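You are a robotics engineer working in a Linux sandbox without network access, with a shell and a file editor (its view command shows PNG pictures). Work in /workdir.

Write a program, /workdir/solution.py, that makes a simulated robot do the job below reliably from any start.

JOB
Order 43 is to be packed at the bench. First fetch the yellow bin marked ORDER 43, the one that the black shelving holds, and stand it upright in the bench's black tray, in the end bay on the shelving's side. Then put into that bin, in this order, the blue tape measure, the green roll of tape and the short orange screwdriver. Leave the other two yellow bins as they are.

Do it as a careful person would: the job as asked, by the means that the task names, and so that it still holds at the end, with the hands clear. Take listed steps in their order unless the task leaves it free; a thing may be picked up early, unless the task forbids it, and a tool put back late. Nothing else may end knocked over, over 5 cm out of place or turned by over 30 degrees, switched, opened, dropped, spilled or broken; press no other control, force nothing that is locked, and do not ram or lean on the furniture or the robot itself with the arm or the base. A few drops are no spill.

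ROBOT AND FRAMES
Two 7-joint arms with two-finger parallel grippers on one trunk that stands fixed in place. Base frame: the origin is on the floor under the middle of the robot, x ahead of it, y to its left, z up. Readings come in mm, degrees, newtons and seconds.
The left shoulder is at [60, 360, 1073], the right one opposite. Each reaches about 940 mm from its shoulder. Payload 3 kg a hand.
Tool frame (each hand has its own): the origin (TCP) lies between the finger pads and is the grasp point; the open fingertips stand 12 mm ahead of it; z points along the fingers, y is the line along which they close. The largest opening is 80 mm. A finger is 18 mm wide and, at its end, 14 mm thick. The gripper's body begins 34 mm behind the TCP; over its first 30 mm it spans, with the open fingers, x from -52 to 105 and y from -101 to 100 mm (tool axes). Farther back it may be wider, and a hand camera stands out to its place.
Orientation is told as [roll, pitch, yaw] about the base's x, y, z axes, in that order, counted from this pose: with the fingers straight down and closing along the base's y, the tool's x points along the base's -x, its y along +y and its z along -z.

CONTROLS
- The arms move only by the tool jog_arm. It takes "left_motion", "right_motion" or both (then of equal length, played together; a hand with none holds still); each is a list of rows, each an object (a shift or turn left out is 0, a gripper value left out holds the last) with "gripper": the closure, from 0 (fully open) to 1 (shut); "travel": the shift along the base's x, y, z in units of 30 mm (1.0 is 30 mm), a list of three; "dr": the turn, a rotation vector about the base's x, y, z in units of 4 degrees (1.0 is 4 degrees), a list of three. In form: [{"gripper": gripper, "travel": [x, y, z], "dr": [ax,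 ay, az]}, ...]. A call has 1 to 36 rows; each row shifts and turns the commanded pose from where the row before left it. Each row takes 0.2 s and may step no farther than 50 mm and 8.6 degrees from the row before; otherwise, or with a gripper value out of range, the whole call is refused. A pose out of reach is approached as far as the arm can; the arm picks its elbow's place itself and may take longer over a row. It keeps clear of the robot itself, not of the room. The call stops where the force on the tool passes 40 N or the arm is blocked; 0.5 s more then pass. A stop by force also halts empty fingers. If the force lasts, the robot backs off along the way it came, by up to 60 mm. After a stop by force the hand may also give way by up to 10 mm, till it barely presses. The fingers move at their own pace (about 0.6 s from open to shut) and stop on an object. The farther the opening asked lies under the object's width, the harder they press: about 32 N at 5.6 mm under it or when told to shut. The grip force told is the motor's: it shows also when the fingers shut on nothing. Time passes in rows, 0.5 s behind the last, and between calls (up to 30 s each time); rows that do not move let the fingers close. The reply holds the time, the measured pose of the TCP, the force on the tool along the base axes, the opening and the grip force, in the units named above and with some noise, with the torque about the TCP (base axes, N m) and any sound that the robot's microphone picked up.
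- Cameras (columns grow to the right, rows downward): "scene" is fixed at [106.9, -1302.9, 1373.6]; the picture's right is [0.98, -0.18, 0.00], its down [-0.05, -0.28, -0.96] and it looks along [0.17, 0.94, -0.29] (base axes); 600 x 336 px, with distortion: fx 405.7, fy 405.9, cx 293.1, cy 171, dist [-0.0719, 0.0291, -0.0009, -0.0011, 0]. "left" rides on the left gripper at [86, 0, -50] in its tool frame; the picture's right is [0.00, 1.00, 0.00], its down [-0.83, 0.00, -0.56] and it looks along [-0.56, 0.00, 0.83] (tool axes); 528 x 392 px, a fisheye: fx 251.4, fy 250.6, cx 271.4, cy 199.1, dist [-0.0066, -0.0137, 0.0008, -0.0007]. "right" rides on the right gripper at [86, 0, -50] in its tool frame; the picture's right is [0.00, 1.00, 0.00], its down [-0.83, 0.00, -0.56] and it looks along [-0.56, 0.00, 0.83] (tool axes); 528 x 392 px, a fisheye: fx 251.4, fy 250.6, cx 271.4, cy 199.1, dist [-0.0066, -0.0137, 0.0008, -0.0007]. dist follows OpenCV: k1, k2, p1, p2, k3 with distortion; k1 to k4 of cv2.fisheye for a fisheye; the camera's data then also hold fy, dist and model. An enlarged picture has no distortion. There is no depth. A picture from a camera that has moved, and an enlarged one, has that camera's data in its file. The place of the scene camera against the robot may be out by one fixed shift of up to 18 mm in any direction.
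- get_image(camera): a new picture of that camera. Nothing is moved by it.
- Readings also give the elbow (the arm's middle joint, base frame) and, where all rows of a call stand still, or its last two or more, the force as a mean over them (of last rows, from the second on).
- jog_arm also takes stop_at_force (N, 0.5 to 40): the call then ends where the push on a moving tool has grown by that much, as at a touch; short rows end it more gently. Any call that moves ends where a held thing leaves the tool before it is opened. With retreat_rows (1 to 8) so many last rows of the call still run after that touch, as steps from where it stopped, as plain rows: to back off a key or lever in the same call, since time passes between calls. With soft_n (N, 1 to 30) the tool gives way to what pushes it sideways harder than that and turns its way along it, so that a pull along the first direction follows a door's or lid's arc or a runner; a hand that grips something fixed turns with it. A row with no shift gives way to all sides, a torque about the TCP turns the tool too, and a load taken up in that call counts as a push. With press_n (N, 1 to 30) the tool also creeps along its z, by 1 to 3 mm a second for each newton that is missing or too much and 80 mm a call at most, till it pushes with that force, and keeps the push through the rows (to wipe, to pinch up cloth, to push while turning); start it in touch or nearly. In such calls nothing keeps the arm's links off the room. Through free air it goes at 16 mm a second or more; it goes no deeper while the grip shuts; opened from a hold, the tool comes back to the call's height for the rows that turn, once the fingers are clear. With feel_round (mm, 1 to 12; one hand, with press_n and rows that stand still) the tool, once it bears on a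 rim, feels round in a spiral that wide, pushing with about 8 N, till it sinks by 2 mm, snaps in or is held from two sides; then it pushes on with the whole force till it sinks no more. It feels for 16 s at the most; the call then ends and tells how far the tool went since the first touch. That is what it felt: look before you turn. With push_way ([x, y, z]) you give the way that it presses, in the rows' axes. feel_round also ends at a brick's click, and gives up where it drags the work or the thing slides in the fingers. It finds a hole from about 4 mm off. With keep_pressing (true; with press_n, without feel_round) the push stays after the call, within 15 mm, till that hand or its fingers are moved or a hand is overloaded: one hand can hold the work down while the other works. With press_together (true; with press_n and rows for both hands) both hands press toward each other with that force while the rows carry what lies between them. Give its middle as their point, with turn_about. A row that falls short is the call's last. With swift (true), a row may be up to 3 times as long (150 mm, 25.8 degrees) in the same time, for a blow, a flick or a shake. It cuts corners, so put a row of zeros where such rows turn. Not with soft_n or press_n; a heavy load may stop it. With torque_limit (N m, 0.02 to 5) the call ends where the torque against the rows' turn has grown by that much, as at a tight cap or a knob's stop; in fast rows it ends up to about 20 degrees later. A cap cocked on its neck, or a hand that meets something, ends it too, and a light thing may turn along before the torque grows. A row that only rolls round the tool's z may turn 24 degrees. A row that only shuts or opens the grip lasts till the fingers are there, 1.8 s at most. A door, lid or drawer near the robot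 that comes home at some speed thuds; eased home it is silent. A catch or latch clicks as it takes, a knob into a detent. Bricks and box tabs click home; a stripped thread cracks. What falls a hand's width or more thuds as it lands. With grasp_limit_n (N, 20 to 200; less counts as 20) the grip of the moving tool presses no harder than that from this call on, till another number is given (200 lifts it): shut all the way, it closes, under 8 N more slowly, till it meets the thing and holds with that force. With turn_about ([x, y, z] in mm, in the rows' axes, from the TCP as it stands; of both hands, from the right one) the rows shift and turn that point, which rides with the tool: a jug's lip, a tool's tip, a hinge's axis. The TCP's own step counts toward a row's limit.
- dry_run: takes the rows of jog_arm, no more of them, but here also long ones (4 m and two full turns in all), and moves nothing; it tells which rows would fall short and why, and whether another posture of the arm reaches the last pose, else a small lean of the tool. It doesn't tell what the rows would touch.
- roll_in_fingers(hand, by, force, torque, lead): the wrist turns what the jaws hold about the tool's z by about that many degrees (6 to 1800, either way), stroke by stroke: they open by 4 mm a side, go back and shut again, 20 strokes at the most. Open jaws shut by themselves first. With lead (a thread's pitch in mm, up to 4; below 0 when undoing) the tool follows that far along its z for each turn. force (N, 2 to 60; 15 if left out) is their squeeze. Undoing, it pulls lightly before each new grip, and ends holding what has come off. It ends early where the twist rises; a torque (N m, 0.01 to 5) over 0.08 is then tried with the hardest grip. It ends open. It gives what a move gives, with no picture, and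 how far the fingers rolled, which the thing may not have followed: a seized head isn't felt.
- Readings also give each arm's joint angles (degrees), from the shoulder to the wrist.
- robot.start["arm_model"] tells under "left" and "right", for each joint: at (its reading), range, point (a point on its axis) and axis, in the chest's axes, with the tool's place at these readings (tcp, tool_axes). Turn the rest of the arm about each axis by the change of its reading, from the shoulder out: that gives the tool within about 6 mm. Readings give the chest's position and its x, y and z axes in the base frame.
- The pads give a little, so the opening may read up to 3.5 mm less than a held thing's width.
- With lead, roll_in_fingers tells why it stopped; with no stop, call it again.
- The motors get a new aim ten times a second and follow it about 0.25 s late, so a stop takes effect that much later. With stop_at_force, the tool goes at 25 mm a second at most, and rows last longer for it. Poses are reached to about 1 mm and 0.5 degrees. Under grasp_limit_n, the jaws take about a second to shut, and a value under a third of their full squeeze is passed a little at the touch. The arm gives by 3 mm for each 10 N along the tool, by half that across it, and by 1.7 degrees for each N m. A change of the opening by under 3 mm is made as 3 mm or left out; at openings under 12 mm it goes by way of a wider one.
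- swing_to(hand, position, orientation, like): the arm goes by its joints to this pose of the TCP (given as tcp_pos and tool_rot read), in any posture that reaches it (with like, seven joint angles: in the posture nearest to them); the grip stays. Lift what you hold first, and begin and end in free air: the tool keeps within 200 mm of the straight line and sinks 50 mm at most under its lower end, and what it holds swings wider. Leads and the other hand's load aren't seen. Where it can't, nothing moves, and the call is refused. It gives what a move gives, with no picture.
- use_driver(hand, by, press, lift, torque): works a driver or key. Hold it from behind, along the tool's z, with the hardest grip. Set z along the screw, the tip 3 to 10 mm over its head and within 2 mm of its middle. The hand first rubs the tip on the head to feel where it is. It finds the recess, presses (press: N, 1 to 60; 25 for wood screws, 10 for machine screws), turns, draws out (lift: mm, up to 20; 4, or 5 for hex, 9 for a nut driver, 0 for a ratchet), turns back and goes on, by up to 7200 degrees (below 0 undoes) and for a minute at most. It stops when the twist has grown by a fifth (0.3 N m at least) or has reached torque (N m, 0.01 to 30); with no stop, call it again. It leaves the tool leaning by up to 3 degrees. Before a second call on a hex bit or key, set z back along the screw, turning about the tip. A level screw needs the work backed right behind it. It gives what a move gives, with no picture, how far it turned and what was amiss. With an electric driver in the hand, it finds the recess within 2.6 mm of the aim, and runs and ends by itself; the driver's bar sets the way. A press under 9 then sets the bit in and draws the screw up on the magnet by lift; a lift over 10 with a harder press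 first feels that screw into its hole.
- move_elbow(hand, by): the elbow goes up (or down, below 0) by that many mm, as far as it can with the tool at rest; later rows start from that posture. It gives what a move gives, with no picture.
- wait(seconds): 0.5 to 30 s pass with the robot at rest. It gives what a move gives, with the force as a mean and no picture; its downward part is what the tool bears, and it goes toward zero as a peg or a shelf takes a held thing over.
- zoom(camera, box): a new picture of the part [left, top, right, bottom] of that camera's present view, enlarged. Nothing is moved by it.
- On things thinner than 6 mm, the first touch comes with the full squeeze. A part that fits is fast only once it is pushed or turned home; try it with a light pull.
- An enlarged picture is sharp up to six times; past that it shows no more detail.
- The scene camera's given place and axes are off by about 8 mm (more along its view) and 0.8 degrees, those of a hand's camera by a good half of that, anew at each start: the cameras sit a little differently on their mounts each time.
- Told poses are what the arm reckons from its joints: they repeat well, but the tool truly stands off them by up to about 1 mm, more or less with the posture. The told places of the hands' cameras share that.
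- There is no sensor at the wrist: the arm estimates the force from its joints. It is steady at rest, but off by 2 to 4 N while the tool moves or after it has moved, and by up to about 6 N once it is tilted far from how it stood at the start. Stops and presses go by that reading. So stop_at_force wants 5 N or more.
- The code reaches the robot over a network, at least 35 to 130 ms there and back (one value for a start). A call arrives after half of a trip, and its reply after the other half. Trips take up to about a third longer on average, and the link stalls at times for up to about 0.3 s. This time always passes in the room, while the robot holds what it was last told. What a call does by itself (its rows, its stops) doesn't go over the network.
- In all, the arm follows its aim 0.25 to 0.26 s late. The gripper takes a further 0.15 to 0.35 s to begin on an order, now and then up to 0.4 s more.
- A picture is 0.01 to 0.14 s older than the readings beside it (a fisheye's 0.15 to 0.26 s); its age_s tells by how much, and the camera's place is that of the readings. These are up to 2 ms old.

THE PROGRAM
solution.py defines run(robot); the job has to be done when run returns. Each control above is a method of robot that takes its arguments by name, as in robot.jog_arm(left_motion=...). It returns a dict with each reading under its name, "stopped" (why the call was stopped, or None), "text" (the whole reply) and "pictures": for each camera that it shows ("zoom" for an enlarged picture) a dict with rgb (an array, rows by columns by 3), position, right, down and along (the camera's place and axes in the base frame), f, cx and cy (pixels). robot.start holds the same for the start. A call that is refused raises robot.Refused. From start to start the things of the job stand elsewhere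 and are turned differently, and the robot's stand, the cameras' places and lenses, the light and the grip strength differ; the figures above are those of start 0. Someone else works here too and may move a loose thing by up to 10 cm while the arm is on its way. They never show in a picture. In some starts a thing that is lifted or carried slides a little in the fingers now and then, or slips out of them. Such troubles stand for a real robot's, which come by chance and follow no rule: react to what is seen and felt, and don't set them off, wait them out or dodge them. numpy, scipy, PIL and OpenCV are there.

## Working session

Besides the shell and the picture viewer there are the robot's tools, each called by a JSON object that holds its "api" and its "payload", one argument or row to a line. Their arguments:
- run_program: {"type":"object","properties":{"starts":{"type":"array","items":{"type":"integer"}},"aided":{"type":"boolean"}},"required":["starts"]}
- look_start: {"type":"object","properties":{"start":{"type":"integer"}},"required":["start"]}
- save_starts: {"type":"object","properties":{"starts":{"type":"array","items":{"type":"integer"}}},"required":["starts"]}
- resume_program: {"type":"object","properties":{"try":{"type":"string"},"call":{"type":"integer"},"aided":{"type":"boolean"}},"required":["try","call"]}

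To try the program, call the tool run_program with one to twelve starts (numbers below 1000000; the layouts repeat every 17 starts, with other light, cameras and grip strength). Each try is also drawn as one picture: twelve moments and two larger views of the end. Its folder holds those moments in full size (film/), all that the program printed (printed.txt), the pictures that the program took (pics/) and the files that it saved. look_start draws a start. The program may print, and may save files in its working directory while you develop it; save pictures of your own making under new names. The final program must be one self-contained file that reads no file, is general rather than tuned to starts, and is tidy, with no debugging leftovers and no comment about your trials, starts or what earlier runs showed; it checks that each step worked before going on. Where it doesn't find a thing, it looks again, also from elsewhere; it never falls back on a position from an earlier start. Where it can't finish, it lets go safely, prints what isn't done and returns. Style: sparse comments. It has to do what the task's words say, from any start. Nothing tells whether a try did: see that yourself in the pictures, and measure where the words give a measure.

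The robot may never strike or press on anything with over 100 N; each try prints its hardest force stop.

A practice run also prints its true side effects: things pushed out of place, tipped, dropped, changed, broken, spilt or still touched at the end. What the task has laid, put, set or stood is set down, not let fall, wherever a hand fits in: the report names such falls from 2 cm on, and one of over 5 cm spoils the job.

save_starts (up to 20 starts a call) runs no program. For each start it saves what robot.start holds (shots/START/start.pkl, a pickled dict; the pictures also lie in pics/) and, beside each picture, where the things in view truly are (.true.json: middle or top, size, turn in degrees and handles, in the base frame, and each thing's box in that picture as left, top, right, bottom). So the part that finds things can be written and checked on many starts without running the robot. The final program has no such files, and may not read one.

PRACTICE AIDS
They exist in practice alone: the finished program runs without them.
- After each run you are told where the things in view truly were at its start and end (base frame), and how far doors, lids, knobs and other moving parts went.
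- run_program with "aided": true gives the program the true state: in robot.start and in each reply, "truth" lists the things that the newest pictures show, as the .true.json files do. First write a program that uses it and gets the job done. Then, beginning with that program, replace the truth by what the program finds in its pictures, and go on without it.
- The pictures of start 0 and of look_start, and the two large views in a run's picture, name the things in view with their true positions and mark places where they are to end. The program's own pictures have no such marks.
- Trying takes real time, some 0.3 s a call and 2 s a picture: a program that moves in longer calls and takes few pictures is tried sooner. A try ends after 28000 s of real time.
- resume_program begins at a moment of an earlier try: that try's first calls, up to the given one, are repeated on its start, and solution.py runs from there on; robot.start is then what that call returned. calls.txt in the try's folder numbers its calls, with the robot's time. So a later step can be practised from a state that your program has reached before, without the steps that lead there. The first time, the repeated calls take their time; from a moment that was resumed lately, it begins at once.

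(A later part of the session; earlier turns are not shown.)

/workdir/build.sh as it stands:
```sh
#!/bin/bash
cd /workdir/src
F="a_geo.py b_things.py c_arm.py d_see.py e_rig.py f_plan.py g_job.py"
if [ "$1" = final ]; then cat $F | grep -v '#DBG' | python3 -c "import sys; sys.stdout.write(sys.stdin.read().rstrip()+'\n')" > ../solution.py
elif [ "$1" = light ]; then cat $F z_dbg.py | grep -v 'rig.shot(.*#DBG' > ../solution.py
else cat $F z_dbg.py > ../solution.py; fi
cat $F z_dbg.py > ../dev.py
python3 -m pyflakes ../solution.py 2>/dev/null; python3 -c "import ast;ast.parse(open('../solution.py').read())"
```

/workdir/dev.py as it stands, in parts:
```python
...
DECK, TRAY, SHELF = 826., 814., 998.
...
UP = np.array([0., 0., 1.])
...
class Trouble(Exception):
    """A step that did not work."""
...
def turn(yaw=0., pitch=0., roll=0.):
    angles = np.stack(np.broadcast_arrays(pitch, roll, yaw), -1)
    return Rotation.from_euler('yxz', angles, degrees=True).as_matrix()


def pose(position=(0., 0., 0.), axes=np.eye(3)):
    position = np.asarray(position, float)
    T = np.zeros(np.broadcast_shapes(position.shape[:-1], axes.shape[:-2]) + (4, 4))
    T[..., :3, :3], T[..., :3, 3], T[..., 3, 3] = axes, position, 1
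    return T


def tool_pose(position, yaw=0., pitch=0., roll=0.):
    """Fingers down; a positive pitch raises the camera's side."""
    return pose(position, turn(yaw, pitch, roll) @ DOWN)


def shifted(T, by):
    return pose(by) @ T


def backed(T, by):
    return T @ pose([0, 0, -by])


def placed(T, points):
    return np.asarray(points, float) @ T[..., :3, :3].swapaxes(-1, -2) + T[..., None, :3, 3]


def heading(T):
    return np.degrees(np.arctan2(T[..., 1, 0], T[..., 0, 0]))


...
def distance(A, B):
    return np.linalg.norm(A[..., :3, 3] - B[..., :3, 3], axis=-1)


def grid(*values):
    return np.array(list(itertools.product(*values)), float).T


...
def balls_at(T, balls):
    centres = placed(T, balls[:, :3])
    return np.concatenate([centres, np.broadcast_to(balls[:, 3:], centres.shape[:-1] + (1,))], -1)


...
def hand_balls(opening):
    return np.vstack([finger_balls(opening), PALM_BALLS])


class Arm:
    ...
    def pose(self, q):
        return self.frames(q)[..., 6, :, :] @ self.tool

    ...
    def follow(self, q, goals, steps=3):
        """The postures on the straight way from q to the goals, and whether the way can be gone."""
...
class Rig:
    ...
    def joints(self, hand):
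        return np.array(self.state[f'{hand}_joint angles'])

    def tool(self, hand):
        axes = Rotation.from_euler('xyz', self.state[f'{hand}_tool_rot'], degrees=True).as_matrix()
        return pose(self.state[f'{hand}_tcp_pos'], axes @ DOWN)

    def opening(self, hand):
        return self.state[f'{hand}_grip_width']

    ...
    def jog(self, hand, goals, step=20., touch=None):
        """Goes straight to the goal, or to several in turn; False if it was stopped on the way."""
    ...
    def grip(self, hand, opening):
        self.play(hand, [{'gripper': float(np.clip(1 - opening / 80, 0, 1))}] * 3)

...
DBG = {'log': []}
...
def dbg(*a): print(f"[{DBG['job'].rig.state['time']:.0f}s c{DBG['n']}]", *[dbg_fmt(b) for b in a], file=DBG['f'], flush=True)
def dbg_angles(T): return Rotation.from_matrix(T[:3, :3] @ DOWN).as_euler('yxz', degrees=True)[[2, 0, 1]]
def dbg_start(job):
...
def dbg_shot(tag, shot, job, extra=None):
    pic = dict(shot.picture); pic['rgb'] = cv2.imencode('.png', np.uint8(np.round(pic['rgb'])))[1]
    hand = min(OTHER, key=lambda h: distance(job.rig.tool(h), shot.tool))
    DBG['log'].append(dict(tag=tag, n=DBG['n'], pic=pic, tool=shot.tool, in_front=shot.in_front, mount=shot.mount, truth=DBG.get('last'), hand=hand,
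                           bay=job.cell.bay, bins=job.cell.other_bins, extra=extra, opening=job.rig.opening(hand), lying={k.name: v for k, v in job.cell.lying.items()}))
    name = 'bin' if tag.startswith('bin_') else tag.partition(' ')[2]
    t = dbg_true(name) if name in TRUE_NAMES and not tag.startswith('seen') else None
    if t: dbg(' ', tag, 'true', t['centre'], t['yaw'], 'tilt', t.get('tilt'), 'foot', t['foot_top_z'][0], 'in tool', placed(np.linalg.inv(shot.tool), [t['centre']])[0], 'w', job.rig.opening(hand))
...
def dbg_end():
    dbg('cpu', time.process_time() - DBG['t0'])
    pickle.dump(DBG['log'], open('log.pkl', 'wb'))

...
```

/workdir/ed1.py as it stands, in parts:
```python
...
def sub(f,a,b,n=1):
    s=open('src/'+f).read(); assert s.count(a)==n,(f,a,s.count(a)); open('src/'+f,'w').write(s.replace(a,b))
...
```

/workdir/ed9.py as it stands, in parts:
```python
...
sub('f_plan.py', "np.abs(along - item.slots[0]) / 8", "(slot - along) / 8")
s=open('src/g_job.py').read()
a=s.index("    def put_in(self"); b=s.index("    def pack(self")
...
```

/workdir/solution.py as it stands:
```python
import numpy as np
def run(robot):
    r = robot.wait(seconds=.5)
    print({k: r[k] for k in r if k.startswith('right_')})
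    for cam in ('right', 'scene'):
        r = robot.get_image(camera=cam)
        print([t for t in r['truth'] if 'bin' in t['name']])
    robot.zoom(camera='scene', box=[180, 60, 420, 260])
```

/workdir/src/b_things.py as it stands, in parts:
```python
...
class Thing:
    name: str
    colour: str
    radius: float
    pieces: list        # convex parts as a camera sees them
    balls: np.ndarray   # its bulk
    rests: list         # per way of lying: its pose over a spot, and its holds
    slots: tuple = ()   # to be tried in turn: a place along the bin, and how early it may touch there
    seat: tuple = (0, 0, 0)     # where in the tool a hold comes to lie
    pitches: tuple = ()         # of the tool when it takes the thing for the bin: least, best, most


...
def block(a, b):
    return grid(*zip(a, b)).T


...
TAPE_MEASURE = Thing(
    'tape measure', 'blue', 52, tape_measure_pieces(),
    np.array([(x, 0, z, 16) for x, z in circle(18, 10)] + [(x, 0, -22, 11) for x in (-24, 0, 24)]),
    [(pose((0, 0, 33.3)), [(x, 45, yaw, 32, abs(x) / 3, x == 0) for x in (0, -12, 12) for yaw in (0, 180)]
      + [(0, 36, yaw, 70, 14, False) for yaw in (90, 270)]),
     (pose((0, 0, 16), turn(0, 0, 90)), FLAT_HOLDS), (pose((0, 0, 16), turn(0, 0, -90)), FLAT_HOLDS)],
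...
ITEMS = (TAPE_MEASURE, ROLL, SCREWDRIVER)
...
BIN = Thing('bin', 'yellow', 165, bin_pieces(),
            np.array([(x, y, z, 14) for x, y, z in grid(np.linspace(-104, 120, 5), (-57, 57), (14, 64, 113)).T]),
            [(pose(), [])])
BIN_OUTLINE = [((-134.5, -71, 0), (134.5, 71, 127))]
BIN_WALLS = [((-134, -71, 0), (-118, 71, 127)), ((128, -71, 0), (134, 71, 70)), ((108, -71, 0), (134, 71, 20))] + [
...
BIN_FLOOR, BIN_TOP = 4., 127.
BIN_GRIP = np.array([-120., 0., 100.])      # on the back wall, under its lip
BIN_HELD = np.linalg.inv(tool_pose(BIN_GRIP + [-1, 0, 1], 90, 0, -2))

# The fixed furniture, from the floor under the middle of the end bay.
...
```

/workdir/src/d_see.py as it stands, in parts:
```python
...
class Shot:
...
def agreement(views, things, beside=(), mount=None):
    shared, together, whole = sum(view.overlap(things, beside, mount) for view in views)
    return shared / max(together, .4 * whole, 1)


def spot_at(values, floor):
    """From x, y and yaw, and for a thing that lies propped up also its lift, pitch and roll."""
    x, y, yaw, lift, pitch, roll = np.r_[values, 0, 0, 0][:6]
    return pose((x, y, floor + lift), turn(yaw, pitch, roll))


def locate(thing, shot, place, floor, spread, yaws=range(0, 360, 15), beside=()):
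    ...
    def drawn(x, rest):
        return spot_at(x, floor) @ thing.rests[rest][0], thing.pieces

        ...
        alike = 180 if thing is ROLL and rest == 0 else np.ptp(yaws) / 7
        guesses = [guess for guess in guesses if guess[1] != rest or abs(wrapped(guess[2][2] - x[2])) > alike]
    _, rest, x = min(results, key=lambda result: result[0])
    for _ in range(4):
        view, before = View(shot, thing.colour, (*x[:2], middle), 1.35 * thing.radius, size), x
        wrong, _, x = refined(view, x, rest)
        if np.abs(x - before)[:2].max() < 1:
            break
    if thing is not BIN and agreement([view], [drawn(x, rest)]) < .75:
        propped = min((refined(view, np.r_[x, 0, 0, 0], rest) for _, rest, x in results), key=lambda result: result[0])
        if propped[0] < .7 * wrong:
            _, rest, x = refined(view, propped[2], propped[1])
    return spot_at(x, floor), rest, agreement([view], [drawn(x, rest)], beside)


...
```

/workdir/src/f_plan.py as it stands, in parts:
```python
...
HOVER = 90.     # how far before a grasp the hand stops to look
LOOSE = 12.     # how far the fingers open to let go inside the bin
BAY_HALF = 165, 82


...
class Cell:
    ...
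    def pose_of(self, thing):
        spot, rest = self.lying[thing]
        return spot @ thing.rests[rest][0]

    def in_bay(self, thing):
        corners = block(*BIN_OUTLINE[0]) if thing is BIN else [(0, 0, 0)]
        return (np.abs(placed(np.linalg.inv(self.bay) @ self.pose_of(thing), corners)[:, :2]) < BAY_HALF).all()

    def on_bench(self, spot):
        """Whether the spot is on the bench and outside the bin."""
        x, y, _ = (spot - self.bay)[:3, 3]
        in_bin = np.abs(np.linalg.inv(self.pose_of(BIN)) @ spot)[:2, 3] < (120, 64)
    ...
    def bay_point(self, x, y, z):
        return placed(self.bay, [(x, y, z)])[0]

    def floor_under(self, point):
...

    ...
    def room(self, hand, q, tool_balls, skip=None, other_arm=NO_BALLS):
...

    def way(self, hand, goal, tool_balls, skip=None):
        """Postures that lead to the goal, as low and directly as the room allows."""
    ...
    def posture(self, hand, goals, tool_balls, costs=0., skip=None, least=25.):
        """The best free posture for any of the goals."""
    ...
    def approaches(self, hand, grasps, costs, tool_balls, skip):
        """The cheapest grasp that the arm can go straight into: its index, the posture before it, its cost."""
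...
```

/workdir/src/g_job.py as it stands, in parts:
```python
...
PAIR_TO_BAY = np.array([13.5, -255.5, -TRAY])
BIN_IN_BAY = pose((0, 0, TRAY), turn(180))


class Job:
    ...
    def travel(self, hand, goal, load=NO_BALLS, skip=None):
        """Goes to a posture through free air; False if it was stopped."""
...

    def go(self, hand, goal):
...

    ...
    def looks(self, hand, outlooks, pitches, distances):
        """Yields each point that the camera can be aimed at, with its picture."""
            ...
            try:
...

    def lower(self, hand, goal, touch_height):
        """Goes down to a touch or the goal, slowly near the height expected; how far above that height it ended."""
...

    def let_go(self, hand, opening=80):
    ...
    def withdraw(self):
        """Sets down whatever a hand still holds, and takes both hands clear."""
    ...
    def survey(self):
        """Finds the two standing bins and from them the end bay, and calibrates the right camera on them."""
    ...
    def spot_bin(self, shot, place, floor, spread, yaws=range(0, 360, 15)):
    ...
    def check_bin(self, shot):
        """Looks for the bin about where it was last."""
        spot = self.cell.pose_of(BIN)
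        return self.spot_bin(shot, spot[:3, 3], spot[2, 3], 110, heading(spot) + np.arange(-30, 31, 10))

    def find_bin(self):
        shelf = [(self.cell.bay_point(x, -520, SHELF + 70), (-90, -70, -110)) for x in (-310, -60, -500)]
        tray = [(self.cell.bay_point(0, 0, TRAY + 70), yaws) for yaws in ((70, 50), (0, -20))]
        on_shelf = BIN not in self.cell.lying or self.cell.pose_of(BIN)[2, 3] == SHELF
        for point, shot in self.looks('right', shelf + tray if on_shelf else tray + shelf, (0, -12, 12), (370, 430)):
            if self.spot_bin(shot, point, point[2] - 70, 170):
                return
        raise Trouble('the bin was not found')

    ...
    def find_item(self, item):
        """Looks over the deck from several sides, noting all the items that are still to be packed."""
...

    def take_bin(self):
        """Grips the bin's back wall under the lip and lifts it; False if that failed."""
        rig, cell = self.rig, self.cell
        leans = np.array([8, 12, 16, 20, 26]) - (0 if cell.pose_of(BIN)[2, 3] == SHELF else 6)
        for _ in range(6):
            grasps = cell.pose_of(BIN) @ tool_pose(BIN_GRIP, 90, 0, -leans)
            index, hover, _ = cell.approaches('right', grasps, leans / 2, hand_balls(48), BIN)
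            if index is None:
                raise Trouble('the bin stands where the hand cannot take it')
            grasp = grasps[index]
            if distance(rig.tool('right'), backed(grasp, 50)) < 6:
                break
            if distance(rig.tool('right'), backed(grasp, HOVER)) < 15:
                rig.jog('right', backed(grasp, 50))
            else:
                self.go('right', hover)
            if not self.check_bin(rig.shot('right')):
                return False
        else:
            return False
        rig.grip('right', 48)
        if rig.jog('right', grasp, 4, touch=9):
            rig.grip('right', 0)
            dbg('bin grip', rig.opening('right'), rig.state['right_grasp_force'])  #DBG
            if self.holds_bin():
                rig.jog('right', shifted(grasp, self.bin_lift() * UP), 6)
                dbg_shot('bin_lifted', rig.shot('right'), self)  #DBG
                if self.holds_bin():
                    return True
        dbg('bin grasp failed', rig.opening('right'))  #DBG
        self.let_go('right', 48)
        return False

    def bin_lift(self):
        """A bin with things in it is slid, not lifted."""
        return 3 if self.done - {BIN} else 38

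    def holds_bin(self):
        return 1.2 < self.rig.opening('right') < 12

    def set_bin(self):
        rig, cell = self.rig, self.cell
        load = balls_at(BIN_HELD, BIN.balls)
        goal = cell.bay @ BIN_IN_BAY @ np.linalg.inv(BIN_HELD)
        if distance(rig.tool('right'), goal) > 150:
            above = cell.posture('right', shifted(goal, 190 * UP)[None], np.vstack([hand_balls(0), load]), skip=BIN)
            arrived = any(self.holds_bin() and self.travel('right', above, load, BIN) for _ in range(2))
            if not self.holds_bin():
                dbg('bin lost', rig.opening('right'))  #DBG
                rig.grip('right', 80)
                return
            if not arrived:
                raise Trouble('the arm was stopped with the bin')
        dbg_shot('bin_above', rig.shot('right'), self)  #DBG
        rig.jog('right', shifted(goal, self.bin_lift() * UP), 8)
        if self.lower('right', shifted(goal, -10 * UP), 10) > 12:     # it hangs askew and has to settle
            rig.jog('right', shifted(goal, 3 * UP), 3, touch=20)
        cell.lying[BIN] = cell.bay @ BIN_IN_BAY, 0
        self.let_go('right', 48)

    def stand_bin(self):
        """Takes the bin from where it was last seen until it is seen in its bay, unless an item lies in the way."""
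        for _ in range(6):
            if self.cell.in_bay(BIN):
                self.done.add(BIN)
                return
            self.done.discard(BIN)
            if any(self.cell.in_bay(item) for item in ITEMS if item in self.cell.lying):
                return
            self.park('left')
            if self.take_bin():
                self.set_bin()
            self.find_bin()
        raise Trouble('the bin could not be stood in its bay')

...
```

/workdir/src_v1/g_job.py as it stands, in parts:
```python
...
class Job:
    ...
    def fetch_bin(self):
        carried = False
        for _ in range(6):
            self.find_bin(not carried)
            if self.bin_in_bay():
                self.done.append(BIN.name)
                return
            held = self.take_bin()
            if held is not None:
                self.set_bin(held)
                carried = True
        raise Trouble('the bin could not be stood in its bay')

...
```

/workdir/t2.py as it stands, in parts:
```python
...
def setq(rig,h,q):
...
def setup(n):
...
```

```bash
cd /workdir; export OMP_NUM_THREADS=1 OPENBLAS_NUM_THREADS=1; cat > ed14.py <<'EOF'
from ed1 import sub
sub('b_things.py', '''BIN_GRIP = np.array([-120., 0., 100.])      # on the back wall, under its lip
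BIN_HELD = np.linalg.inv(tool_pose(BIN_GRIP + [-1, 0, 1], 90, 0, -2))
''', '''BIN_GRIPS = tool_pose([(-121, 0, 101), (0, 65, 101)], [90, 0], 0, -2)   # under the lip, at the back and at a side
''')
sub('d_see.py', "    if thing is not BIN and agreement([view], [drawn(x, rest)]) < .75:\n", "    if agreement([view], [drawn(x, rest)], beside) < thing.fair_fit:\n")
sub('b_things.py', "    slots: tuple = ()  ", "    fair_fit: float = .75       # a worse fit to its picture hints that it lies propped up\n    slots: tuple = ()  ")
sub('b_things.py', "            [(pose(), [])])\nBIN_OUTLINE", "            [(pose(), [])], fair_fit=.93)\nBIN_OUTLINE")
sub('f_plan.py', '''        corners = block(*BIN_OUTLINE[0]) if thing is BIN else [(0, 0, 0)]
        return (np.abs(placed(np.linalg.inv(self.bay) @ self.pose_of(thing), corners)[:, :2]) < BAY_HALF).all()
''', '''        corners = block(*BIN_OUTLINE[0]) if thing is BIN else [(0, 0, 0)]
        return (np.abs(placed(np.linalg.inv(self.bay) @ self.pose_of(thing), corners)) < BAY_LIMITS).all()

    def bin_on_shelf(self):
        return BIN not in self.lying or self.pose_of(BIN)[2, 3] > (TRAY + SHELF) / 2
''')
sub('f_plan.py', "BAY_HALF = 165, 82\n", "BAY_LIMITS = 165, 82, TRAY + BIN_TOP + 10\n")
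sub('g_job.py', '''        on_shelf = BIN not in self.cell.lying or self.cell.pose_of(BIN)[2, 3] == SHELF
        for point, shot in self.looks('right', shelf + tray if on_shelf else tray + shelf, (0, -12, 12), (370, 430)):
''', '''        deck = [(self.cell.bay_point(250, 50, DECK + 70), (10, 40))]
        outlooks = shelf + tray + deck if self.cell.bin_on_shelf() else tray + deck + shelf
        for point, shot in self.looks('right', outlooks, (0, -12, 12), (370, 430)):
''')
sub('g_job.py', '''        return self.spot_bin(shot, spot[:3, 3], spot[2, 3], 110, heading(spot) + np.arange(-30, 31, 10))
''', '''        floor = SHELF if self.cell.bin_on_shelf() else self.cell.floor_under(spot[:3, 3])
        return self.spot_bin(shot, spot[:3, 3], floor, 110, heading(spot) + np.arange(-30, 31, 10))
''')
s=open('src/g_job.py').read()
a=s.index("    def take_bin(self"); b=s.index("    def stand_bin(self")
s=s[:a]+'''    def take_bin(self):
        """Grips a wall of the bin and lifts it; the bin's pose in the fingers, or None if that failed."""
        rig, cell = self.rig, self.cell
        wall, lean = grid((0, 1), np.array([6, 10, 14, 18, 24]) - (0 if cell.bin_on_shelf() else 6))
        grips = BIN_GRIPS[wall.astype(int)]
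        for _ in range(6):
            grasps = cell.pose_of(BIN) @ grips @ pose(axes=turn(0, 0, lean))
            index, hover, _ = cell.approaches('right', grasps, lean / 2 + 25 * wall, hand_balls(48), BIN)
            if index is None:
                raise Trouble('the bin stands where the hand cannot take it')
            grasp = grasps[index]
            dbg('bin grasp', wall[index], lean[index], dbg_angles(grasp))  #DBG
            if distance(rig.tool('right'), backed(grasp, 50)) < 6:
                break
            if distance(rig.tool('right'), backed(grasp, HOVER)) < 15:
                rig.jog('right', backed(grasp, 50))
            else:
                self.go('right', hover)
            if not self.check_bin(rig.shot('right')):
                return None
        else:
            return None
        rig.grip('right', 48)
        if rig.jog('right', grasp, 4, touch=9):
            rig.grip('right', 0)
            dbg('bin grip', rig.opening('right'), rig.state['right_grasp_force'])  #DBG
            if self.holds_bin() and rig.opening('right') < 12:
                rig.jog('right', shifted(grasp, self.bin_lift() * UP), 6)
                dbg_shot('bin_lifted', rig.shot('right'), self)  #DBG
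                if self.holds_bin():
                    return np.linalg.inv(grips[index])
        dbg('bin grasp failed', rig.opening('right'))  #DBG
        self.let_go('right', 48)
        return None

    def bin_lift(self):
        """A bin with things in it is slid, not lifted."""
        return 3 if self.done - {BIN} else 38

    def holds_bin(self):
        return self.rig.opening('right') > 1.2

    def set_bin(self, held):
        rig, cell = self.rig, self.cell
        load, goal = balls_at(held, BIN.balls), cell.bay @ BIN_IN_BAY @ np.linalg.inv(held)
        if distance(rig.tool('right'), goal) > 150:
            balls = np.vstack([hand_balls(0), load])
            above = cell.posture('right', shifted(goal, 65 * UP)[None], balls, skip=BIN, least=15)
            if not any(not self.holds_bin() or self.travel('right', above, load, BIN) for _ in range(2)):
                raise Trouble('the arm was stopped with the bin')
        dbg_shot('bin_above', rig.shot('right'), self)  #DBG
        cell.lying[BIN] = cell.bay @ BIN_IN_BAY, 0
        if not self.holds_bin():
            dbg('bin lost', rig.opening('right'))  #DBG
            self.let_go('right', 48)
            return
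        rig.jog('right', shifted(goal, self.bin_lift() * UP), 8)
        if self.lower('right', shifted(goal, -10 * UP), 10) > 12:     # it hangs askew and has to settle
            rig.jog('right', shifted(goal, 3 * UP), 3, touch=20)
        self.let_go('right', 48)

'''+s[b:]
open('src/g_job.py','w').write(s)
sub('g_job.py', '''            if self.take_bin():
                self.set_bin()
''', '''            held = self.take_bin()
            if held is not None:
                self.set_bin(held)
''')
sub('g_job.py', '''        if not self.holds_bin():
            dbg('bin lost', rig.opening('right'))  #DBG
            self.let_go('right', 48)
            return
        rig.jog('right', shifted(goal, self.bin_lift() * UP), 8)
        if self.lower('right', shifted(goal, -10 * UP), 10) > 12:     # it hangs askew and has to settle
            rig.jog('right', shifted(goal, 3 * UP), 3, touch=20)
''', '''        if not self.holds_bin(): dbg('bin lost', rig.opening('right'))  #DBG
        if self.holds_bin():
            rig.jog('right', shifted(goal, self.bin_lift() * UP), 8)
            if self.lower('right', shifted(goal, -10 * UP), 10) > 12:     # it hangs askew and has to settle
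                rig.jog('right', shifted(goal, 3 * UP), 3, touch=20)
''')
EOF
python3 ed14.py; ./build.sh light
cat > t26.py <<'EOF'
from t2 import *
for n in (1,2,13):
  for dx,dy,dyaw in ((0,0,0),(80,0,20),(-80,-50,-20)):
    job=setup(n); rig,cell=job.rig,job.cell; arm=rig.arms['right']
    cell.lying={BIN:(spot_at((120+dx+(50 if n==1 else 0),cell.bay[1,3]-527+dy,-89+dyaw),SHELF),0)}
    wall, lean = grid((0, 1), np.array([6, 10, 14, 18, 24])); grips=BIN_GRIPS[wall.astype(int)]
    grasps = cell.pose_of(BIN) @ grips @ pose(axes=turn(0, 0, lean))
    i,hover,c=cell.approaches('right', grasps, lean / 2 + 25 * wall, hand_balls(48), BIN)
    setq(rig,'right',arm.follow(hover[None],shifted(grasps[i],38*UP)[None])[0][0,-1]); held=np.linalg.inv(grips[i])
    load, goal = balls_at(held, BIN.balls), cell.bay @ BIN_IN_BAY @ np.linalg.inv(held); balls = np.vstack([hand_balls(0), load])
    above = cell.posture('right', shifted(goal, 65 * UP)[None], balls, skip=BIN, least=15)
    w=np.vstack([rig.joints('right'),cell.way('right',above,balls,BIN)]); d=np.vstack([np.linspace(a,b,10) for a,b in zip(w,w[1:])])
    print(n,wall[i],lean[i],dbg_angles(grasps[i]),'room',np.min(cell.room('right',d,balls,BIN),1),[((arm.pose(q)@held)[:3,3]-cell.bay[:3,3]).round().astype(int).tolist() for q in w])
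EOF
python3 t26.py
```

```text
1 0.0 10.0 [  1.   0. -12.] room [20.7 30.2] [[-313, -543, 1059], [-7, -258, 982], [-25, -201, 976], [-22, -113, 961], [0, 0, 959], [0, 0, 879]]
1 0.0 10.0 [ 21.   0. -12.] room [9.2 5.9] [[-227, -542, 1059], [-74, -232, 949], [-121, -221, 922], [-151, -157, 887], [-138, -59, 879], [0, 0, 879]]
1 0.0 24.0 [-19.   0. -26.] room [20.9 34.3] [[-403, -606, 1094], [-71, -282, 984], [-57, -209, 945], [-31, -115, 900], [0, 0, 879]]
2 0.0 10.0 [  1.   0. -12.] room [20.7 24. ] [[-313, -543, 1059], [-7, -258, 982], [-17, -195, 963], [-20, -103, 952], [0, 0, 959], [0, 0, 879]]
2 0.0 10.0 [ 21.   0. -12.] room [9.3 9.8] [[-227, -542, 1059], [-193, -481, 1059], [-145, -331, 1012], [-129, -170, 1001], [-67, -19, 1009], [0, 0, 879]]
2 0.0 24.0 [-19.   0. -26.] room [20.9 35.2] [[-403, -606, 1094], [-71, -282, 984], [-48, -206, 930], [-25, -104, 887], [0, 0, 879]]
13 0.0 10.0 [  1.   0. -12.] room [20.8 29.5] [[-313, -543, 1059], [-7, -258, 982], [-23, -200, 973], [-21, -111, 959], [0, 0, 959], [0, 0, 879]]
13 0.0 10.0 [ 21.   0. -12.] room [ 9.3 23.9] [[-227, -542, 1059], [-172, -404, 1022], [-101, -218, 1008], [0, 0, 1009], [0, 0, 879]]
13 0.0 24.0 [-19.   0. -26.] room [20.9 38.6] [[-403, -606, 1094], [-71, -282, 984], [-54, -209, 942], [-29, -113, 897], [0, 0, 879]]
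```

```bash
cd /workdir; export OMP_NUM_THREADS=1 OPENBLAS_NUM_THREADS=1; for G in "0,-150,65" "0,-200,65" "-60,-200,90" "-40,-190,110"; do echo $G; sed "s/shifted(goal, 65 \* UP)/shifted(goal, ($G))/; s/for n in (1,2,13)/for n in (1,2)/" t26.py > t27.py; python3 t27.py; done
```

```text
0,-150,65
1 0.0 10.0 [  1.   0. -12.] room [20.7 27.1] [[-313, -543, 1059], [-230, -440, 1027], [-127, -308, 1014], [0, -150, 1009], [0, -150, 879]]
1 0.0 10.0 [ 21.   0. -12.] room [ 9.2 23. ] [[-227, -542, 1059], [-55, -251, 982], [-111, -248, 964], [-150, -200, 953], [-147, -122, 959], [0, -150, 879]]
1 0.0 24.0 [-19.   0. -26.] room [20.9 38.6] [[-403, -606, 1094], [-159, -266, 984], [-181, -240, 948], [-174, -195, 904], [-147, -122, 879], [0, -150, 879]]
2 0.0 10.0 [  1.   0. -12.] room [20.7 42.3] [[-313, -543, 1059], [-31, -298, 1032], [-60, -259, 1015], [-75, -195, 1004], [-63, -119, 1009], [0, -150, 879]]
2 0.0 10.0 [ 21.   0. -12.] room [ 9.3 42.3] [[-227, -542, 1059], [-193, -481, 1102], [-150, -381, 1084], [-123, -245, 1073], [-63, -119, 1079], [0, -150, 879]]
2 0.0 24.0 [-19.   0. -26.] room [20.9 38.4] [[-403, -606, 1094], [-89, -320, 1017], [-88, -267, 982], [-81, -195, 955], [-63, -119, 959], [0, -150, 879]]
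0,-200,65
1 0.0 10.0 [  1.   0. -12.] room [20.7 26. ] [[-313, -543, 1059], [-231, -457, 1028], [-128, -341, 1016], [0, -200, 1009], [0, -200, 879]]
1 0.0 10.0 [ 21.   0. -12.] room [ 9.2 16.8] [[-227, -542, 1059], [-41, -273, 982], [-97, -269, 965], [-139, -221, 954], [-140, -145, 959], [0, -200, 879]]
1 0.0 24.0 [-19.   0. -26.] room [16.8 28.6] [[-403, -606, 1094], [-322, -480, 1094], [-244, -346, 1022], [-211, -220, 943], [-140, -145, 879], [0, -200, 879]]
2 0.0 10.0 [  1.   0. -12.] room [20.7 25.7] [[-313, -543, 1059], [-51, -255, 982], [-93, -225, 965], [-121, -173, 955], [-120, -110, 959], [0, -200, 879]]
2 0.0 10.0 [ 21.   0. -12.] room [ 9.3 17. ] [[-227, -542, 1059], [-154, -411, 1059], [-133, -320, 1014], [-142, -200, 1003], [-120, -110, 1009], [0, -200, 879]]
2 0.0 24.0 [-19.   0. -26.] room [20.9 35.5] [[-403, -606, 1094], [-104, -276, 984], [-118, -232, 934], [-126, -172, 892], [-120, -110, 879], [0, -200, 879]]
-60,-200,90
1 0.0 10.0 [  1.   0. -12.] room [20.7 18.4] [[-313, -543, 1059], [-78, -335, 1007], [-128, -280, 995], [-122, -168, 984], [-60, -200, 904]]
1 0.0 10.0 [ 21.   0. -12.] room [ 9.2 25. ] [[-227, -542, 1059], [-188, -466, 1040], [-141, -345, 1029], [-60, -200, 1034], [-60, -200, 904]]
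1 0.0 24.0 [-19.   0. -26.] room [20.9 16.2] [[-403, -606, 1094], [-135, -356, 1002], [-146, -310, 980], [-143, -248, 953], [-122, -168, 944], [-60, -200, 904]]
2 0.0 10.0 [  1.   0. -12.] room [20.7 29.5] [[-313, -543, 1059], [-243, -452, 1040], [-163, -332, 1030], [-60, -200, 1034], [-60, -200, 904]]
2 0.0 10.0 [ 21.   0. -12.] room [ 9.3 23.7] [[-227, -542, 1059], [-188, -466, 1039], [-141, -345, 1028], [-60, -200, 1034], [-60, -200, 904]]
2 0.0 24.0 [-19.   0. -26.] room [20.9 39.1] [[-403, -606, 1094], [-116, -352, 1042], [-118, -298, 1008], [-116, -225, 982], [-107, -148, 984], [-60, -200, 904]]
-40,-190,110
1 0.0 10.0 [  1.   0. -12.] room [20.7 21.3] [[-313, -543, 1059], [-201, -396, 1015], [-40, -190, 1004], [-40, -190, 924]]
1 0.0 10.0 [ 21.   0. -12.] room [ 9.2 18.6] [[-227, -542, 1059], [-57, -258, 980], [-121, -252, 952], [-171, -205, 930], [-178, -132, 924], [-40, -190, 924]]
1 0.0 24.0 [-19.   0. -26.] room [20.9 20.5] [[-403, -606, 1094], [-127, -351, 1016], [-137, -306, 983], [-129, -244, 945], [-104, -163, 924], [-40, -190, 924]]
2 0.0 10.0 [  1.   0. -12.] room [20.7 26.9] [[-313, -543, 1059], [-47, -323, 1027], [-78, -283, 1010], [-98, -219, 1000], [-92, -144, 1004], [-40, -190, 924]]
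2 0.0 10.0 [ 21.   0. -12.] room [ 9.3 42.3] [[-227, -542, 1059], [-182, -462, 1059], [-128, -338, 1048], [-40, -190, 1054], [-40, -190, 924]]
2 0.0 24.0 [-19.   0. -26.] room [20.9 26.5] [[-403, -606, 1094], [-106, -346, 1022], [-107, -292, 988], [-104, -219, 962], [-92, -144, 964], [-40, -190, 924]]
```

```bash
cd /workdir; export OMP_NUM_THREADS=1 OPENBLAS_NUM_THREADS=1; for G in "0,0,190" "0,0,150" "0,0,120" "0,0,90"; do echo $G; sed "s/shifted(goal, 65 \* UP)/shifted(goal, ($G))/; s/for n in (1,2,13)/for n in (1,2)/" t26.py > t27.py; python3 t27.py; done
```

```text
0,0,190
1 0.0 10.0 [  1.   0. -12.] room [20.7 42.3] [[-313, -543, 1059], [-232, -388, 1042], [-126, -204, 1017], [0, 0, 1004]]
1 0.0 10.0 [ 21.   0. -12.] room [ 9.2 17. ] [[-227, -542, 1059], [-167, -398, 1029], [-100, -210, 1007], [0, 0, 1004]]
1 0.0 24.0 [-19.   0. -26.] room [20.9 42.9] [[-403, -606, 1094], [-284, -421, 1061], [-145, -219, 1020], [0, 0, 1004]]
2 0.0 10.0 [  1.   0. -12.] room [20.7 21.7] [[-313, -543, 1059], [-221, -384, 1030], [-122, -197, 1008], [0, 0, 1004]]
2 0.0 10.0 [ 21.   0. -12.] room [ 9.3 13.4] [[-227, -542, 1059], [-166, -397, 1028], [-100, -209, 1007], [0, 0, 1004]]
2 0.0 24.0 [-19.   0. -26.] room [20.9 34.7] [[-403, -606, 1094], [-271, -421, 1046], [-137, -212, 1008], [0, 0, 1004]]
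0,0,150
1 0.0 10.0 [  1.   0. -12.] room [20.7 32.4] [[-313, -543, 1059], [-231, -389, 1029], [-126, -205, 990], [0, 0, 964]]
1 0.0 10.0 [ 21.   0. -12.] room [9.2 6.4] [[-227, -542, 1059], [-259, -494, 1032], [-286, -403, 1014], [-278, -290, 1014], [0, 0, 964]]
1 0.0 24.0 [-19.   0. -26.] room [20.9 37. ] [[-403, -606, 1094], [-282, -423, 1047], [-144, -220, 994], [0, 0, 964]]
2 0.0 10.0 [  1.   0. -12.] room [20.7 42.3] [[-313, -543, 1059], [-7, -258, 1008], [-17, -195, 983], [-20, -103, 965], [0, 0, 964]]
2 0.0 10.0 [ 21.   0. -12.] room [9.3 9.2] [[-227, -542, 1059], [-193, -481, 1059], [-145, -331, 1015], [-129, -170, 980], [-67, -19, 964], [0, 0, 964]]
2 0.0 24.0 [-19.   0. -26.] room [20.9 52.4] [[-403, -606, 1094], [-71, -282, 1044], [-49, -205, 999], [-26, -104, 964], [0, 0, 964]]
0,0,120
1 0.0 10.0 [  1.   0. -12.] room [20.7 17.1] [[-313, -543, 1059], [-230, -389, 1019], [-125, -206, 970], [0, 0, 934]]
1 0.0 10.0 [ 21.   0. -12.] room [9.2 8.9] [[-227, -542, 1059], [-167, -398, 1017], [-100, -210, 1007], [0, 0, 1014], [0, 0, 934]]
1 0.0 24.0 [-19.   0. -26.] room [20.9 30.2] [[-403, -606, 1094], [-281, -423, 1037], [-143, -221, 973], [0, 0, 934]]
2 0.0 10.0 [  1.   0. -12.] room [20.7 29. ] [[-313, -543, 1059], [-7, -258, 987], [-17, -195, 959], [-20, -103, 938], [0, 0, 934]]
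2 0.0 10.0 [ 21.   0. -12.] room [ 9.3 14.7] [[-227, -542, 1059], [-193, -481, 1059], [-145, -331, 1017], [-129, -170, 1006], [-67, -19, 1014], [0, 0, 934]]
2 0.0 24.0 [-19.   0. -26.] room [20.9 52.4] [[-403, -606, 1094], [-71, -282, 1023], [-49, -206, 975], [-26, -104, 937], [0, 0, 934]]
0,0,90
1 0.0 10.0 [  1.   0. -12.] room [20.7 17.2] [[-313, -543, 1059], [-275, -484, 1059], [-210, -322, 1009], [-170, -192, 950], [-64, -27, 904], [0, 0, 904]]
1 0.0 10.0 [ 21.   0. -12.] room [ 9.2 19. ] [[-227, -542, 1059], [-74, -232, 966], [-130, -224, 934], [-151, -157, 910], [-138, -59, 904], [0, 0, 904]]
1 0.0 24.0 [-19.   0. -26.] room [20.9 43.6] [[-403, -606, 1094], [-71, -282, 1002], [-58, -208, 965], [-32, -114, 922], [0, 0, 904]]
2 0.0 10.0 [  1.   0. -12.] room [20.7 25.4] [[-313, -543, 1059], [-37, -227, 966], [-67, -182, 935], [-89, -109, 911], [-67, -19, 904], [0, 0, 904]]
2 0.0 10.0 [ 21.   0. -12.] room [ 9.3 25.6] [[-227, -542, 1059], [-167, -397, 1037], [-100, -209, 1026], [0, 0, 1034], [0, 0, 904]]
2 0.0 24.0 [-19.   0. -26.] room [20.9 44. ] [[-403, -606, 1094], [-71, -282, 1002], [-48, -206, 951], [-25, -104, 910], [0, 0, 904]]
```

```bash
cd /workdir; export OMP_NUM_THREADS=1 OPENBLAS_NUM_THREADS=1; cat > ed15.py <<'EOF'
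from ed1 import sub
sub('g_job.py', '''        load, goal = balls_at(held, BIN.balls), cell.bay @ BIN_IN_BAY @ np.linalg.inv(held)
        if distance(rig.tool('right'), goal) > 150:
            balls = np.vstack([hand_balls(0), load])
            above = cell.posture('right', shifted(goal, 65 * UP)[None], balls, skip=BIN, least=15)
            if not any(not self.holds_bin() or self.travel('right', above, load, BIN) for _ in range(2)):
                raise Trouble('the arm was stopped with the bin')
''', '''        load, goal = balls_at(held, BIN.balls), cell.bay @ BIN_IN_BAY @ np.linalg.inv(held)
        stations = [cell.bay @ BIN_OFF_SHELF @ np.linalg.inv(held)] if cell.bin_on_shelf() else []
        if distance(rig.tool('right'), goal) > 150:
            stations.append(shifted(goal, 65 * UP))
        for station in stations:
            q = cell.posture('right', station[None], np.vstack([hand_balls(0), load]), skip=BIN, least=15)
            if not any(not self.holds_bin() or self.travel('right', q, load, BIN) for _ in range(2)):
                raise Trouble('the arm was stopped with the bin')
''')
sub('g_job.py', "BIN_IN_BAY = pose((0, 0, TRAY), turn(180))\n", "BIN_OFF_SHELF = pose((-100, -190, SHELF + 20), turn(207))\nBIN_IN_BAY = pose((0, 0, TRAY), turn(180))\n")
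EOF
python3 ed15.py; ./build.sh light
cat > t26.py <<'EOF'
from t2 import *
for n in (1,2,13):
  for dx,dy,dyaw in ((0,0,0),(80,0,20),(-80,-50,-20),(0,-90,0),(90,-30,-10)):
    job=setup(n); rig,cell=job.rig,job.cell; arm=rig.arms['right']
    cell.lying={BIN:(spot_at((120+dx+(50 if n==1 else 0),cell.bay[1,3]-527+dy,-89+dyaw),SHELF),0)}
    wall, lean = grid((0, 1), np.array([6, 10, 14, 18, 24])); grips=BIN_GRIPS[wall.astype(int)]
    grasps = cell.pose_of(BIN) @ grips @ pose(axes=turn(0, 0, lean))
    i,hover,c=cell.approaches('right', grasps, lean / 2 + 25 * wall, hand_balls(48), BIN)
    if i is None: print(n,dx,dy,'no grasp'); continue
    setq(rig,'right',arm.follow(hover[None],shifted(grasps[i],38*UP)[None])[0][0,-1]); held=np.linalg.inv(grips[i])
    load, goal = balls_at(held, BIN.balls), cell.bay @ BIN_IN_BAY @ np.linalg.inv(held); balls = np.vstack([hand_balls(0), load]); w=[rig.joints('right')]
    try:
      for st in (cell.bay @ BIN_OFF_SHELF @ np.linalg.inv(held),shifted(goal, 65 * UP)):
        q = cell.posture('right', st[None], balls, skip=BIN, least=15); w+=list(cell.way('right',q,balls,BIN)); setq(rig,'right',q)
    except Trouble as e: print(n,dx,dy,e); continue
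    d=np.vstack([np.linspace(a,b,10) for a,b in zip(w,w[1:])])
    print(n,wall[i],lean[i],'room',np.min(cell.room('right',d,balls,BIN),1),[((arm.pose(q)@held)[:3,3]-cell.bay[:3,3]).round().astype(int).tolist() for q in w])
EOF
python3 t26.py
```

```text
1 0.0 10.0 room [20.7 42.3] [[-313, -543, 1059], [-216, -384, 1038], [-100, -190, 1018], [0, 0, 879]]
1 0.0 10.0 room [ 9.2 19.9] [[-227, -542, 1059], [-188, -448, 1037], [-150, -328, 1021], [-100, -190, 1018], [0, 0, 879]]
1 0.0 24.0 room [20.9 42.8] [[-403, -606, 1094], [-255, -410, 1052], [-100, -190, 1018], [0, 0, 879]]
1 0.0 24.0 room [-3.8 23.3] [[-312, -648, 1094], [-204, -434, 1037], [-100, -190, 1018], [0, 0, 879]]
1 0.0 14.0 room [ 6.2 32.9] [[-226, -578, 1068], [-166, -394, 1035], [-100, -190, 1018], [0, 0, 879]]
2 0.0 10.0 room [20.7 26.1] [[-313, -543, 1059], [-210, -380, 1029], [-100, -190, 1018], [0, 0, 879]]
2 0.0 10.0 room [ 9.3 18.5] [[-227, -542, 1059], [-188, -448, 1037], [-150, -328, 1020], [-100, -190, 1018], [0, 0, 879]]
2 0.0 24.0 room [20.9 32.9] [[-403, -606, 1094], [-247, -408, 1041], [-100, -190, 1018], [0, 0, 879]]
2 0.0 24.0 room [-3.8 19.4] [[-312, -648, 1094], [-203, -434, 1037], [-100, -190, 1018], [0, 0, 879]]
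2 0.0 14.0 room [ 6.2 31.3] [[-226, -578, 1068], [-166, -394, 1035], [-100, -190, 1018], [0, 0, 879]]
13 0.0 10.0 room [20.8 40.2] [[-313, -543, 1059], [-214, -383, 1036], [-100, -190, 1018], [0, 0, 879]]
13 0.0 10.0 room [ 9.3 34.7] [[-227, -542, 1059], [-174, -395, 1034], [-100, -190, 1018], [0, 0, 879]]
13 0.0 24.0 room [20.9 41.4] [[-403, -606, 1094], [-253, -409, 1049], [-100, -190, 1018], [0, 0, 879]]
13 0.0 24.0 room [-3.7 36.1] [[-312, -648, 1094], [-211, -437, 1045], [-100, -190, 1018], [0, 0, 879]]
13 0.0 14.0 room [ 6.3 31.4] [[-226, -578, 1068], [-165, -394, 1035], [-100, -190, 1018], [0, 0, 879]]
```

```bash
cd /workdir; ./build.sh light; cat >> solution.py <<'EOF'

def run(robot):
    job = Job(robot); dbg_start(job); rig, cell = job.rig, job.cell
    job.survey(); job.find_bin(); job.stand_bin(); job.find_item(TAPE_MEASURE)
    near = min(cell.pose_of(i)[0, 3] - cell.bay[0, 3] for i in ITEMS if i in cell.lying and cell.pose_of(i)[1, 3] - cell.bay[1, 3] < 150)
    stages = [((0, -35, 840), 183, 0), ((60, 0, 850), 172, 0), ((0, 0, 879), 180, 0), ((-50, -30, 880), 195, 0)] + ([((190, 5, 842), 179, 0)] if near > 380 else [])
    for place, yaw, _ in stages:
        try:
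            dbg('STAGE', place, yaw)
            held = job.take_bin()
            goal = cell.bay @ pose(place, turn(yaw)) @ np.linalg.inv(held)
            rig.jog('right', [shifted(rig.tool('right'), 25 * UP), shifted(goal, 20 * UP), goal], 15)
            job.let_go('right', 48)
            job.find_bin(); job.stand_bin()
            t = DBG['truth']['parts bin'][1]; print(place, yaw, '->', t['centre'], t['yaw'], t['tilt'])
        except Trouble as e:
            print(place, 'TROUBLE', e); break
    job.withdraw(); dbg_end()
EOF
```

```text
(no output)
```

{"api": "run_program", "payload": {
  "starts": [239,243],
  "aided": true
}}

```text
start 239: the program ran to its end; ended at 403 s after 229 calls; force stops 0; side effects: none; picture: runs/030_start239/film.png
truly, at the start (base frame, mm): parts bin middle [170.0, -783.0, 1061.0], turned -179.0 degrees; right tray bay top [483.0, -256.0, 814.0], turned -90.0 degrees; tape measure middle [906.0, -148.0, 859.0], turned 177.0 degrees; yellow bin top [170.0, -769.0, 1002.0], turned -179.0 degrees; insulating tape middle [816.0, -205.0, 835.0], turned 103.0 degrees; stubby screwdriver middle [730.0, -87.0, 842.0], turned -109.0 degrees
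truly, at the end (base frame, mm): parts bin middle [483.0, -256.0, 877.0], turned 90.0 degrees; right tray bay top [483.0, -256.0, 814.0], turned -90.0 degrees; tape measure middle [906.0, -148.0, 859.0], turned 177.0 degrees; yellow bin top [497.0, -256.0, 818.0], turned 90.0 degrees; insulating tape middle [816.0, -205.0, 835.0], turned 103.0 degrees; stubby screwdriver middle [730.0, -87.0, 842.0], turned -109.0 degrees
truly, parts that move: clamp lever turns from 0 (shut) to 75 (open) degrees: 0 at the start, 0 to 0 on the way, 0 at the end; tablet holder slides from 0 (shut) to 60 (open) mm: -0 at the start, -0 to -0 on the way, -0 at the end
(0, -35, 840) 183 -> [482.0, -254.0, 877.0] 90.0 0
(60, 0, 850) 172 -> [483.0, -254.0, 877.0] 90.0 0
(0, 0, 879) 180 -> [500.0, -261.0, 877.0] 88.0 0
(-50, -30, 880) 195 -> [483.0, -256.0, 877.0] 90.0 0

start 243: the program crashed; ended at 89 s after 53 calls; force stops 0; side effects: none; picture: runs/030_start243/film.png
truly, at the start (base frame, mm): parts bin middle [120.0, -833.0, 1061.0], turned -179.0 degrees; right tray bay top [433.0, -306.0, 814.0], turned -90.0 degrees; tape measure middle [889.0, -129.0, 859.0], turned -168.0 degrees; insulating tape middle [905.0, 129.0, 835.0], turned 24.0 degrees; stubby screwdriver middle [810.0, -50.0, 842.0], turned 81.0 degrees
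truly, at the end (base frame, mm): parts bin middle [432.0, -304.0, 877.0], turned 90.0 degrees; right tray bay top [433.0, -306.0, 814.0], turned -90.0 degrees; tape measure middle [889.0, -129.0, 859.0], turned -168.0 degrees; yellow bin top [446.0, -304.0, 818.0], turned 90.0 degrees; insulating tape middle [905.0, 129.0, 835.0], turned 24.0 degrees; stubby screwdriver middle [810.0, -50.0, 842.0], turned 81.0 degrees; parts bin middle [419.0, -134.0, 877.0], turned -89.0 degrees; parts bin middle [420.0, 33.0, 877.0], turned -90.0 degrees; rugged tablet middle [864.0, -348.0, 1021.0], turned -90.0 degrees; tablet holder middle [874.0, -349.0, 912.0], slid to -0.0 (shut 0.0, open 60.0); clamp lever middle [830.0, -408.0, 930.0], turned to 0.0 degrees (shut 0.0, open 75.0); tare key middle [273.0, 550.0, 869.0], slid to -0.0 (shut 0.0, open 2.0)
truly, parts that move: tare key slides from 0 (shut) to 2 (open) mm: -0 at the start, -0 to -0 on the way, -0 at the end; clamp lever turns from 0 (shut) to 75 (open) degrees: 0 at the start, 0 to 0 on the way, 0 at the end; tablet holder slides from 0 (shut) to 60 (open) mm: -0 at the start, -0 to -0 on the way, -0 at the end
Traceback (most recent call last):
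  File "solution.py", line 1366, in run
    near = min(cell.pose_of(i)[0, 3] - cell.bay[0, 3] for i in ITEMS if i in cell.lying and cell.pose_of(i)[1, 3] - cell.bay[1, 3] < 150)
ValueError: min() iterable argument is empty
```

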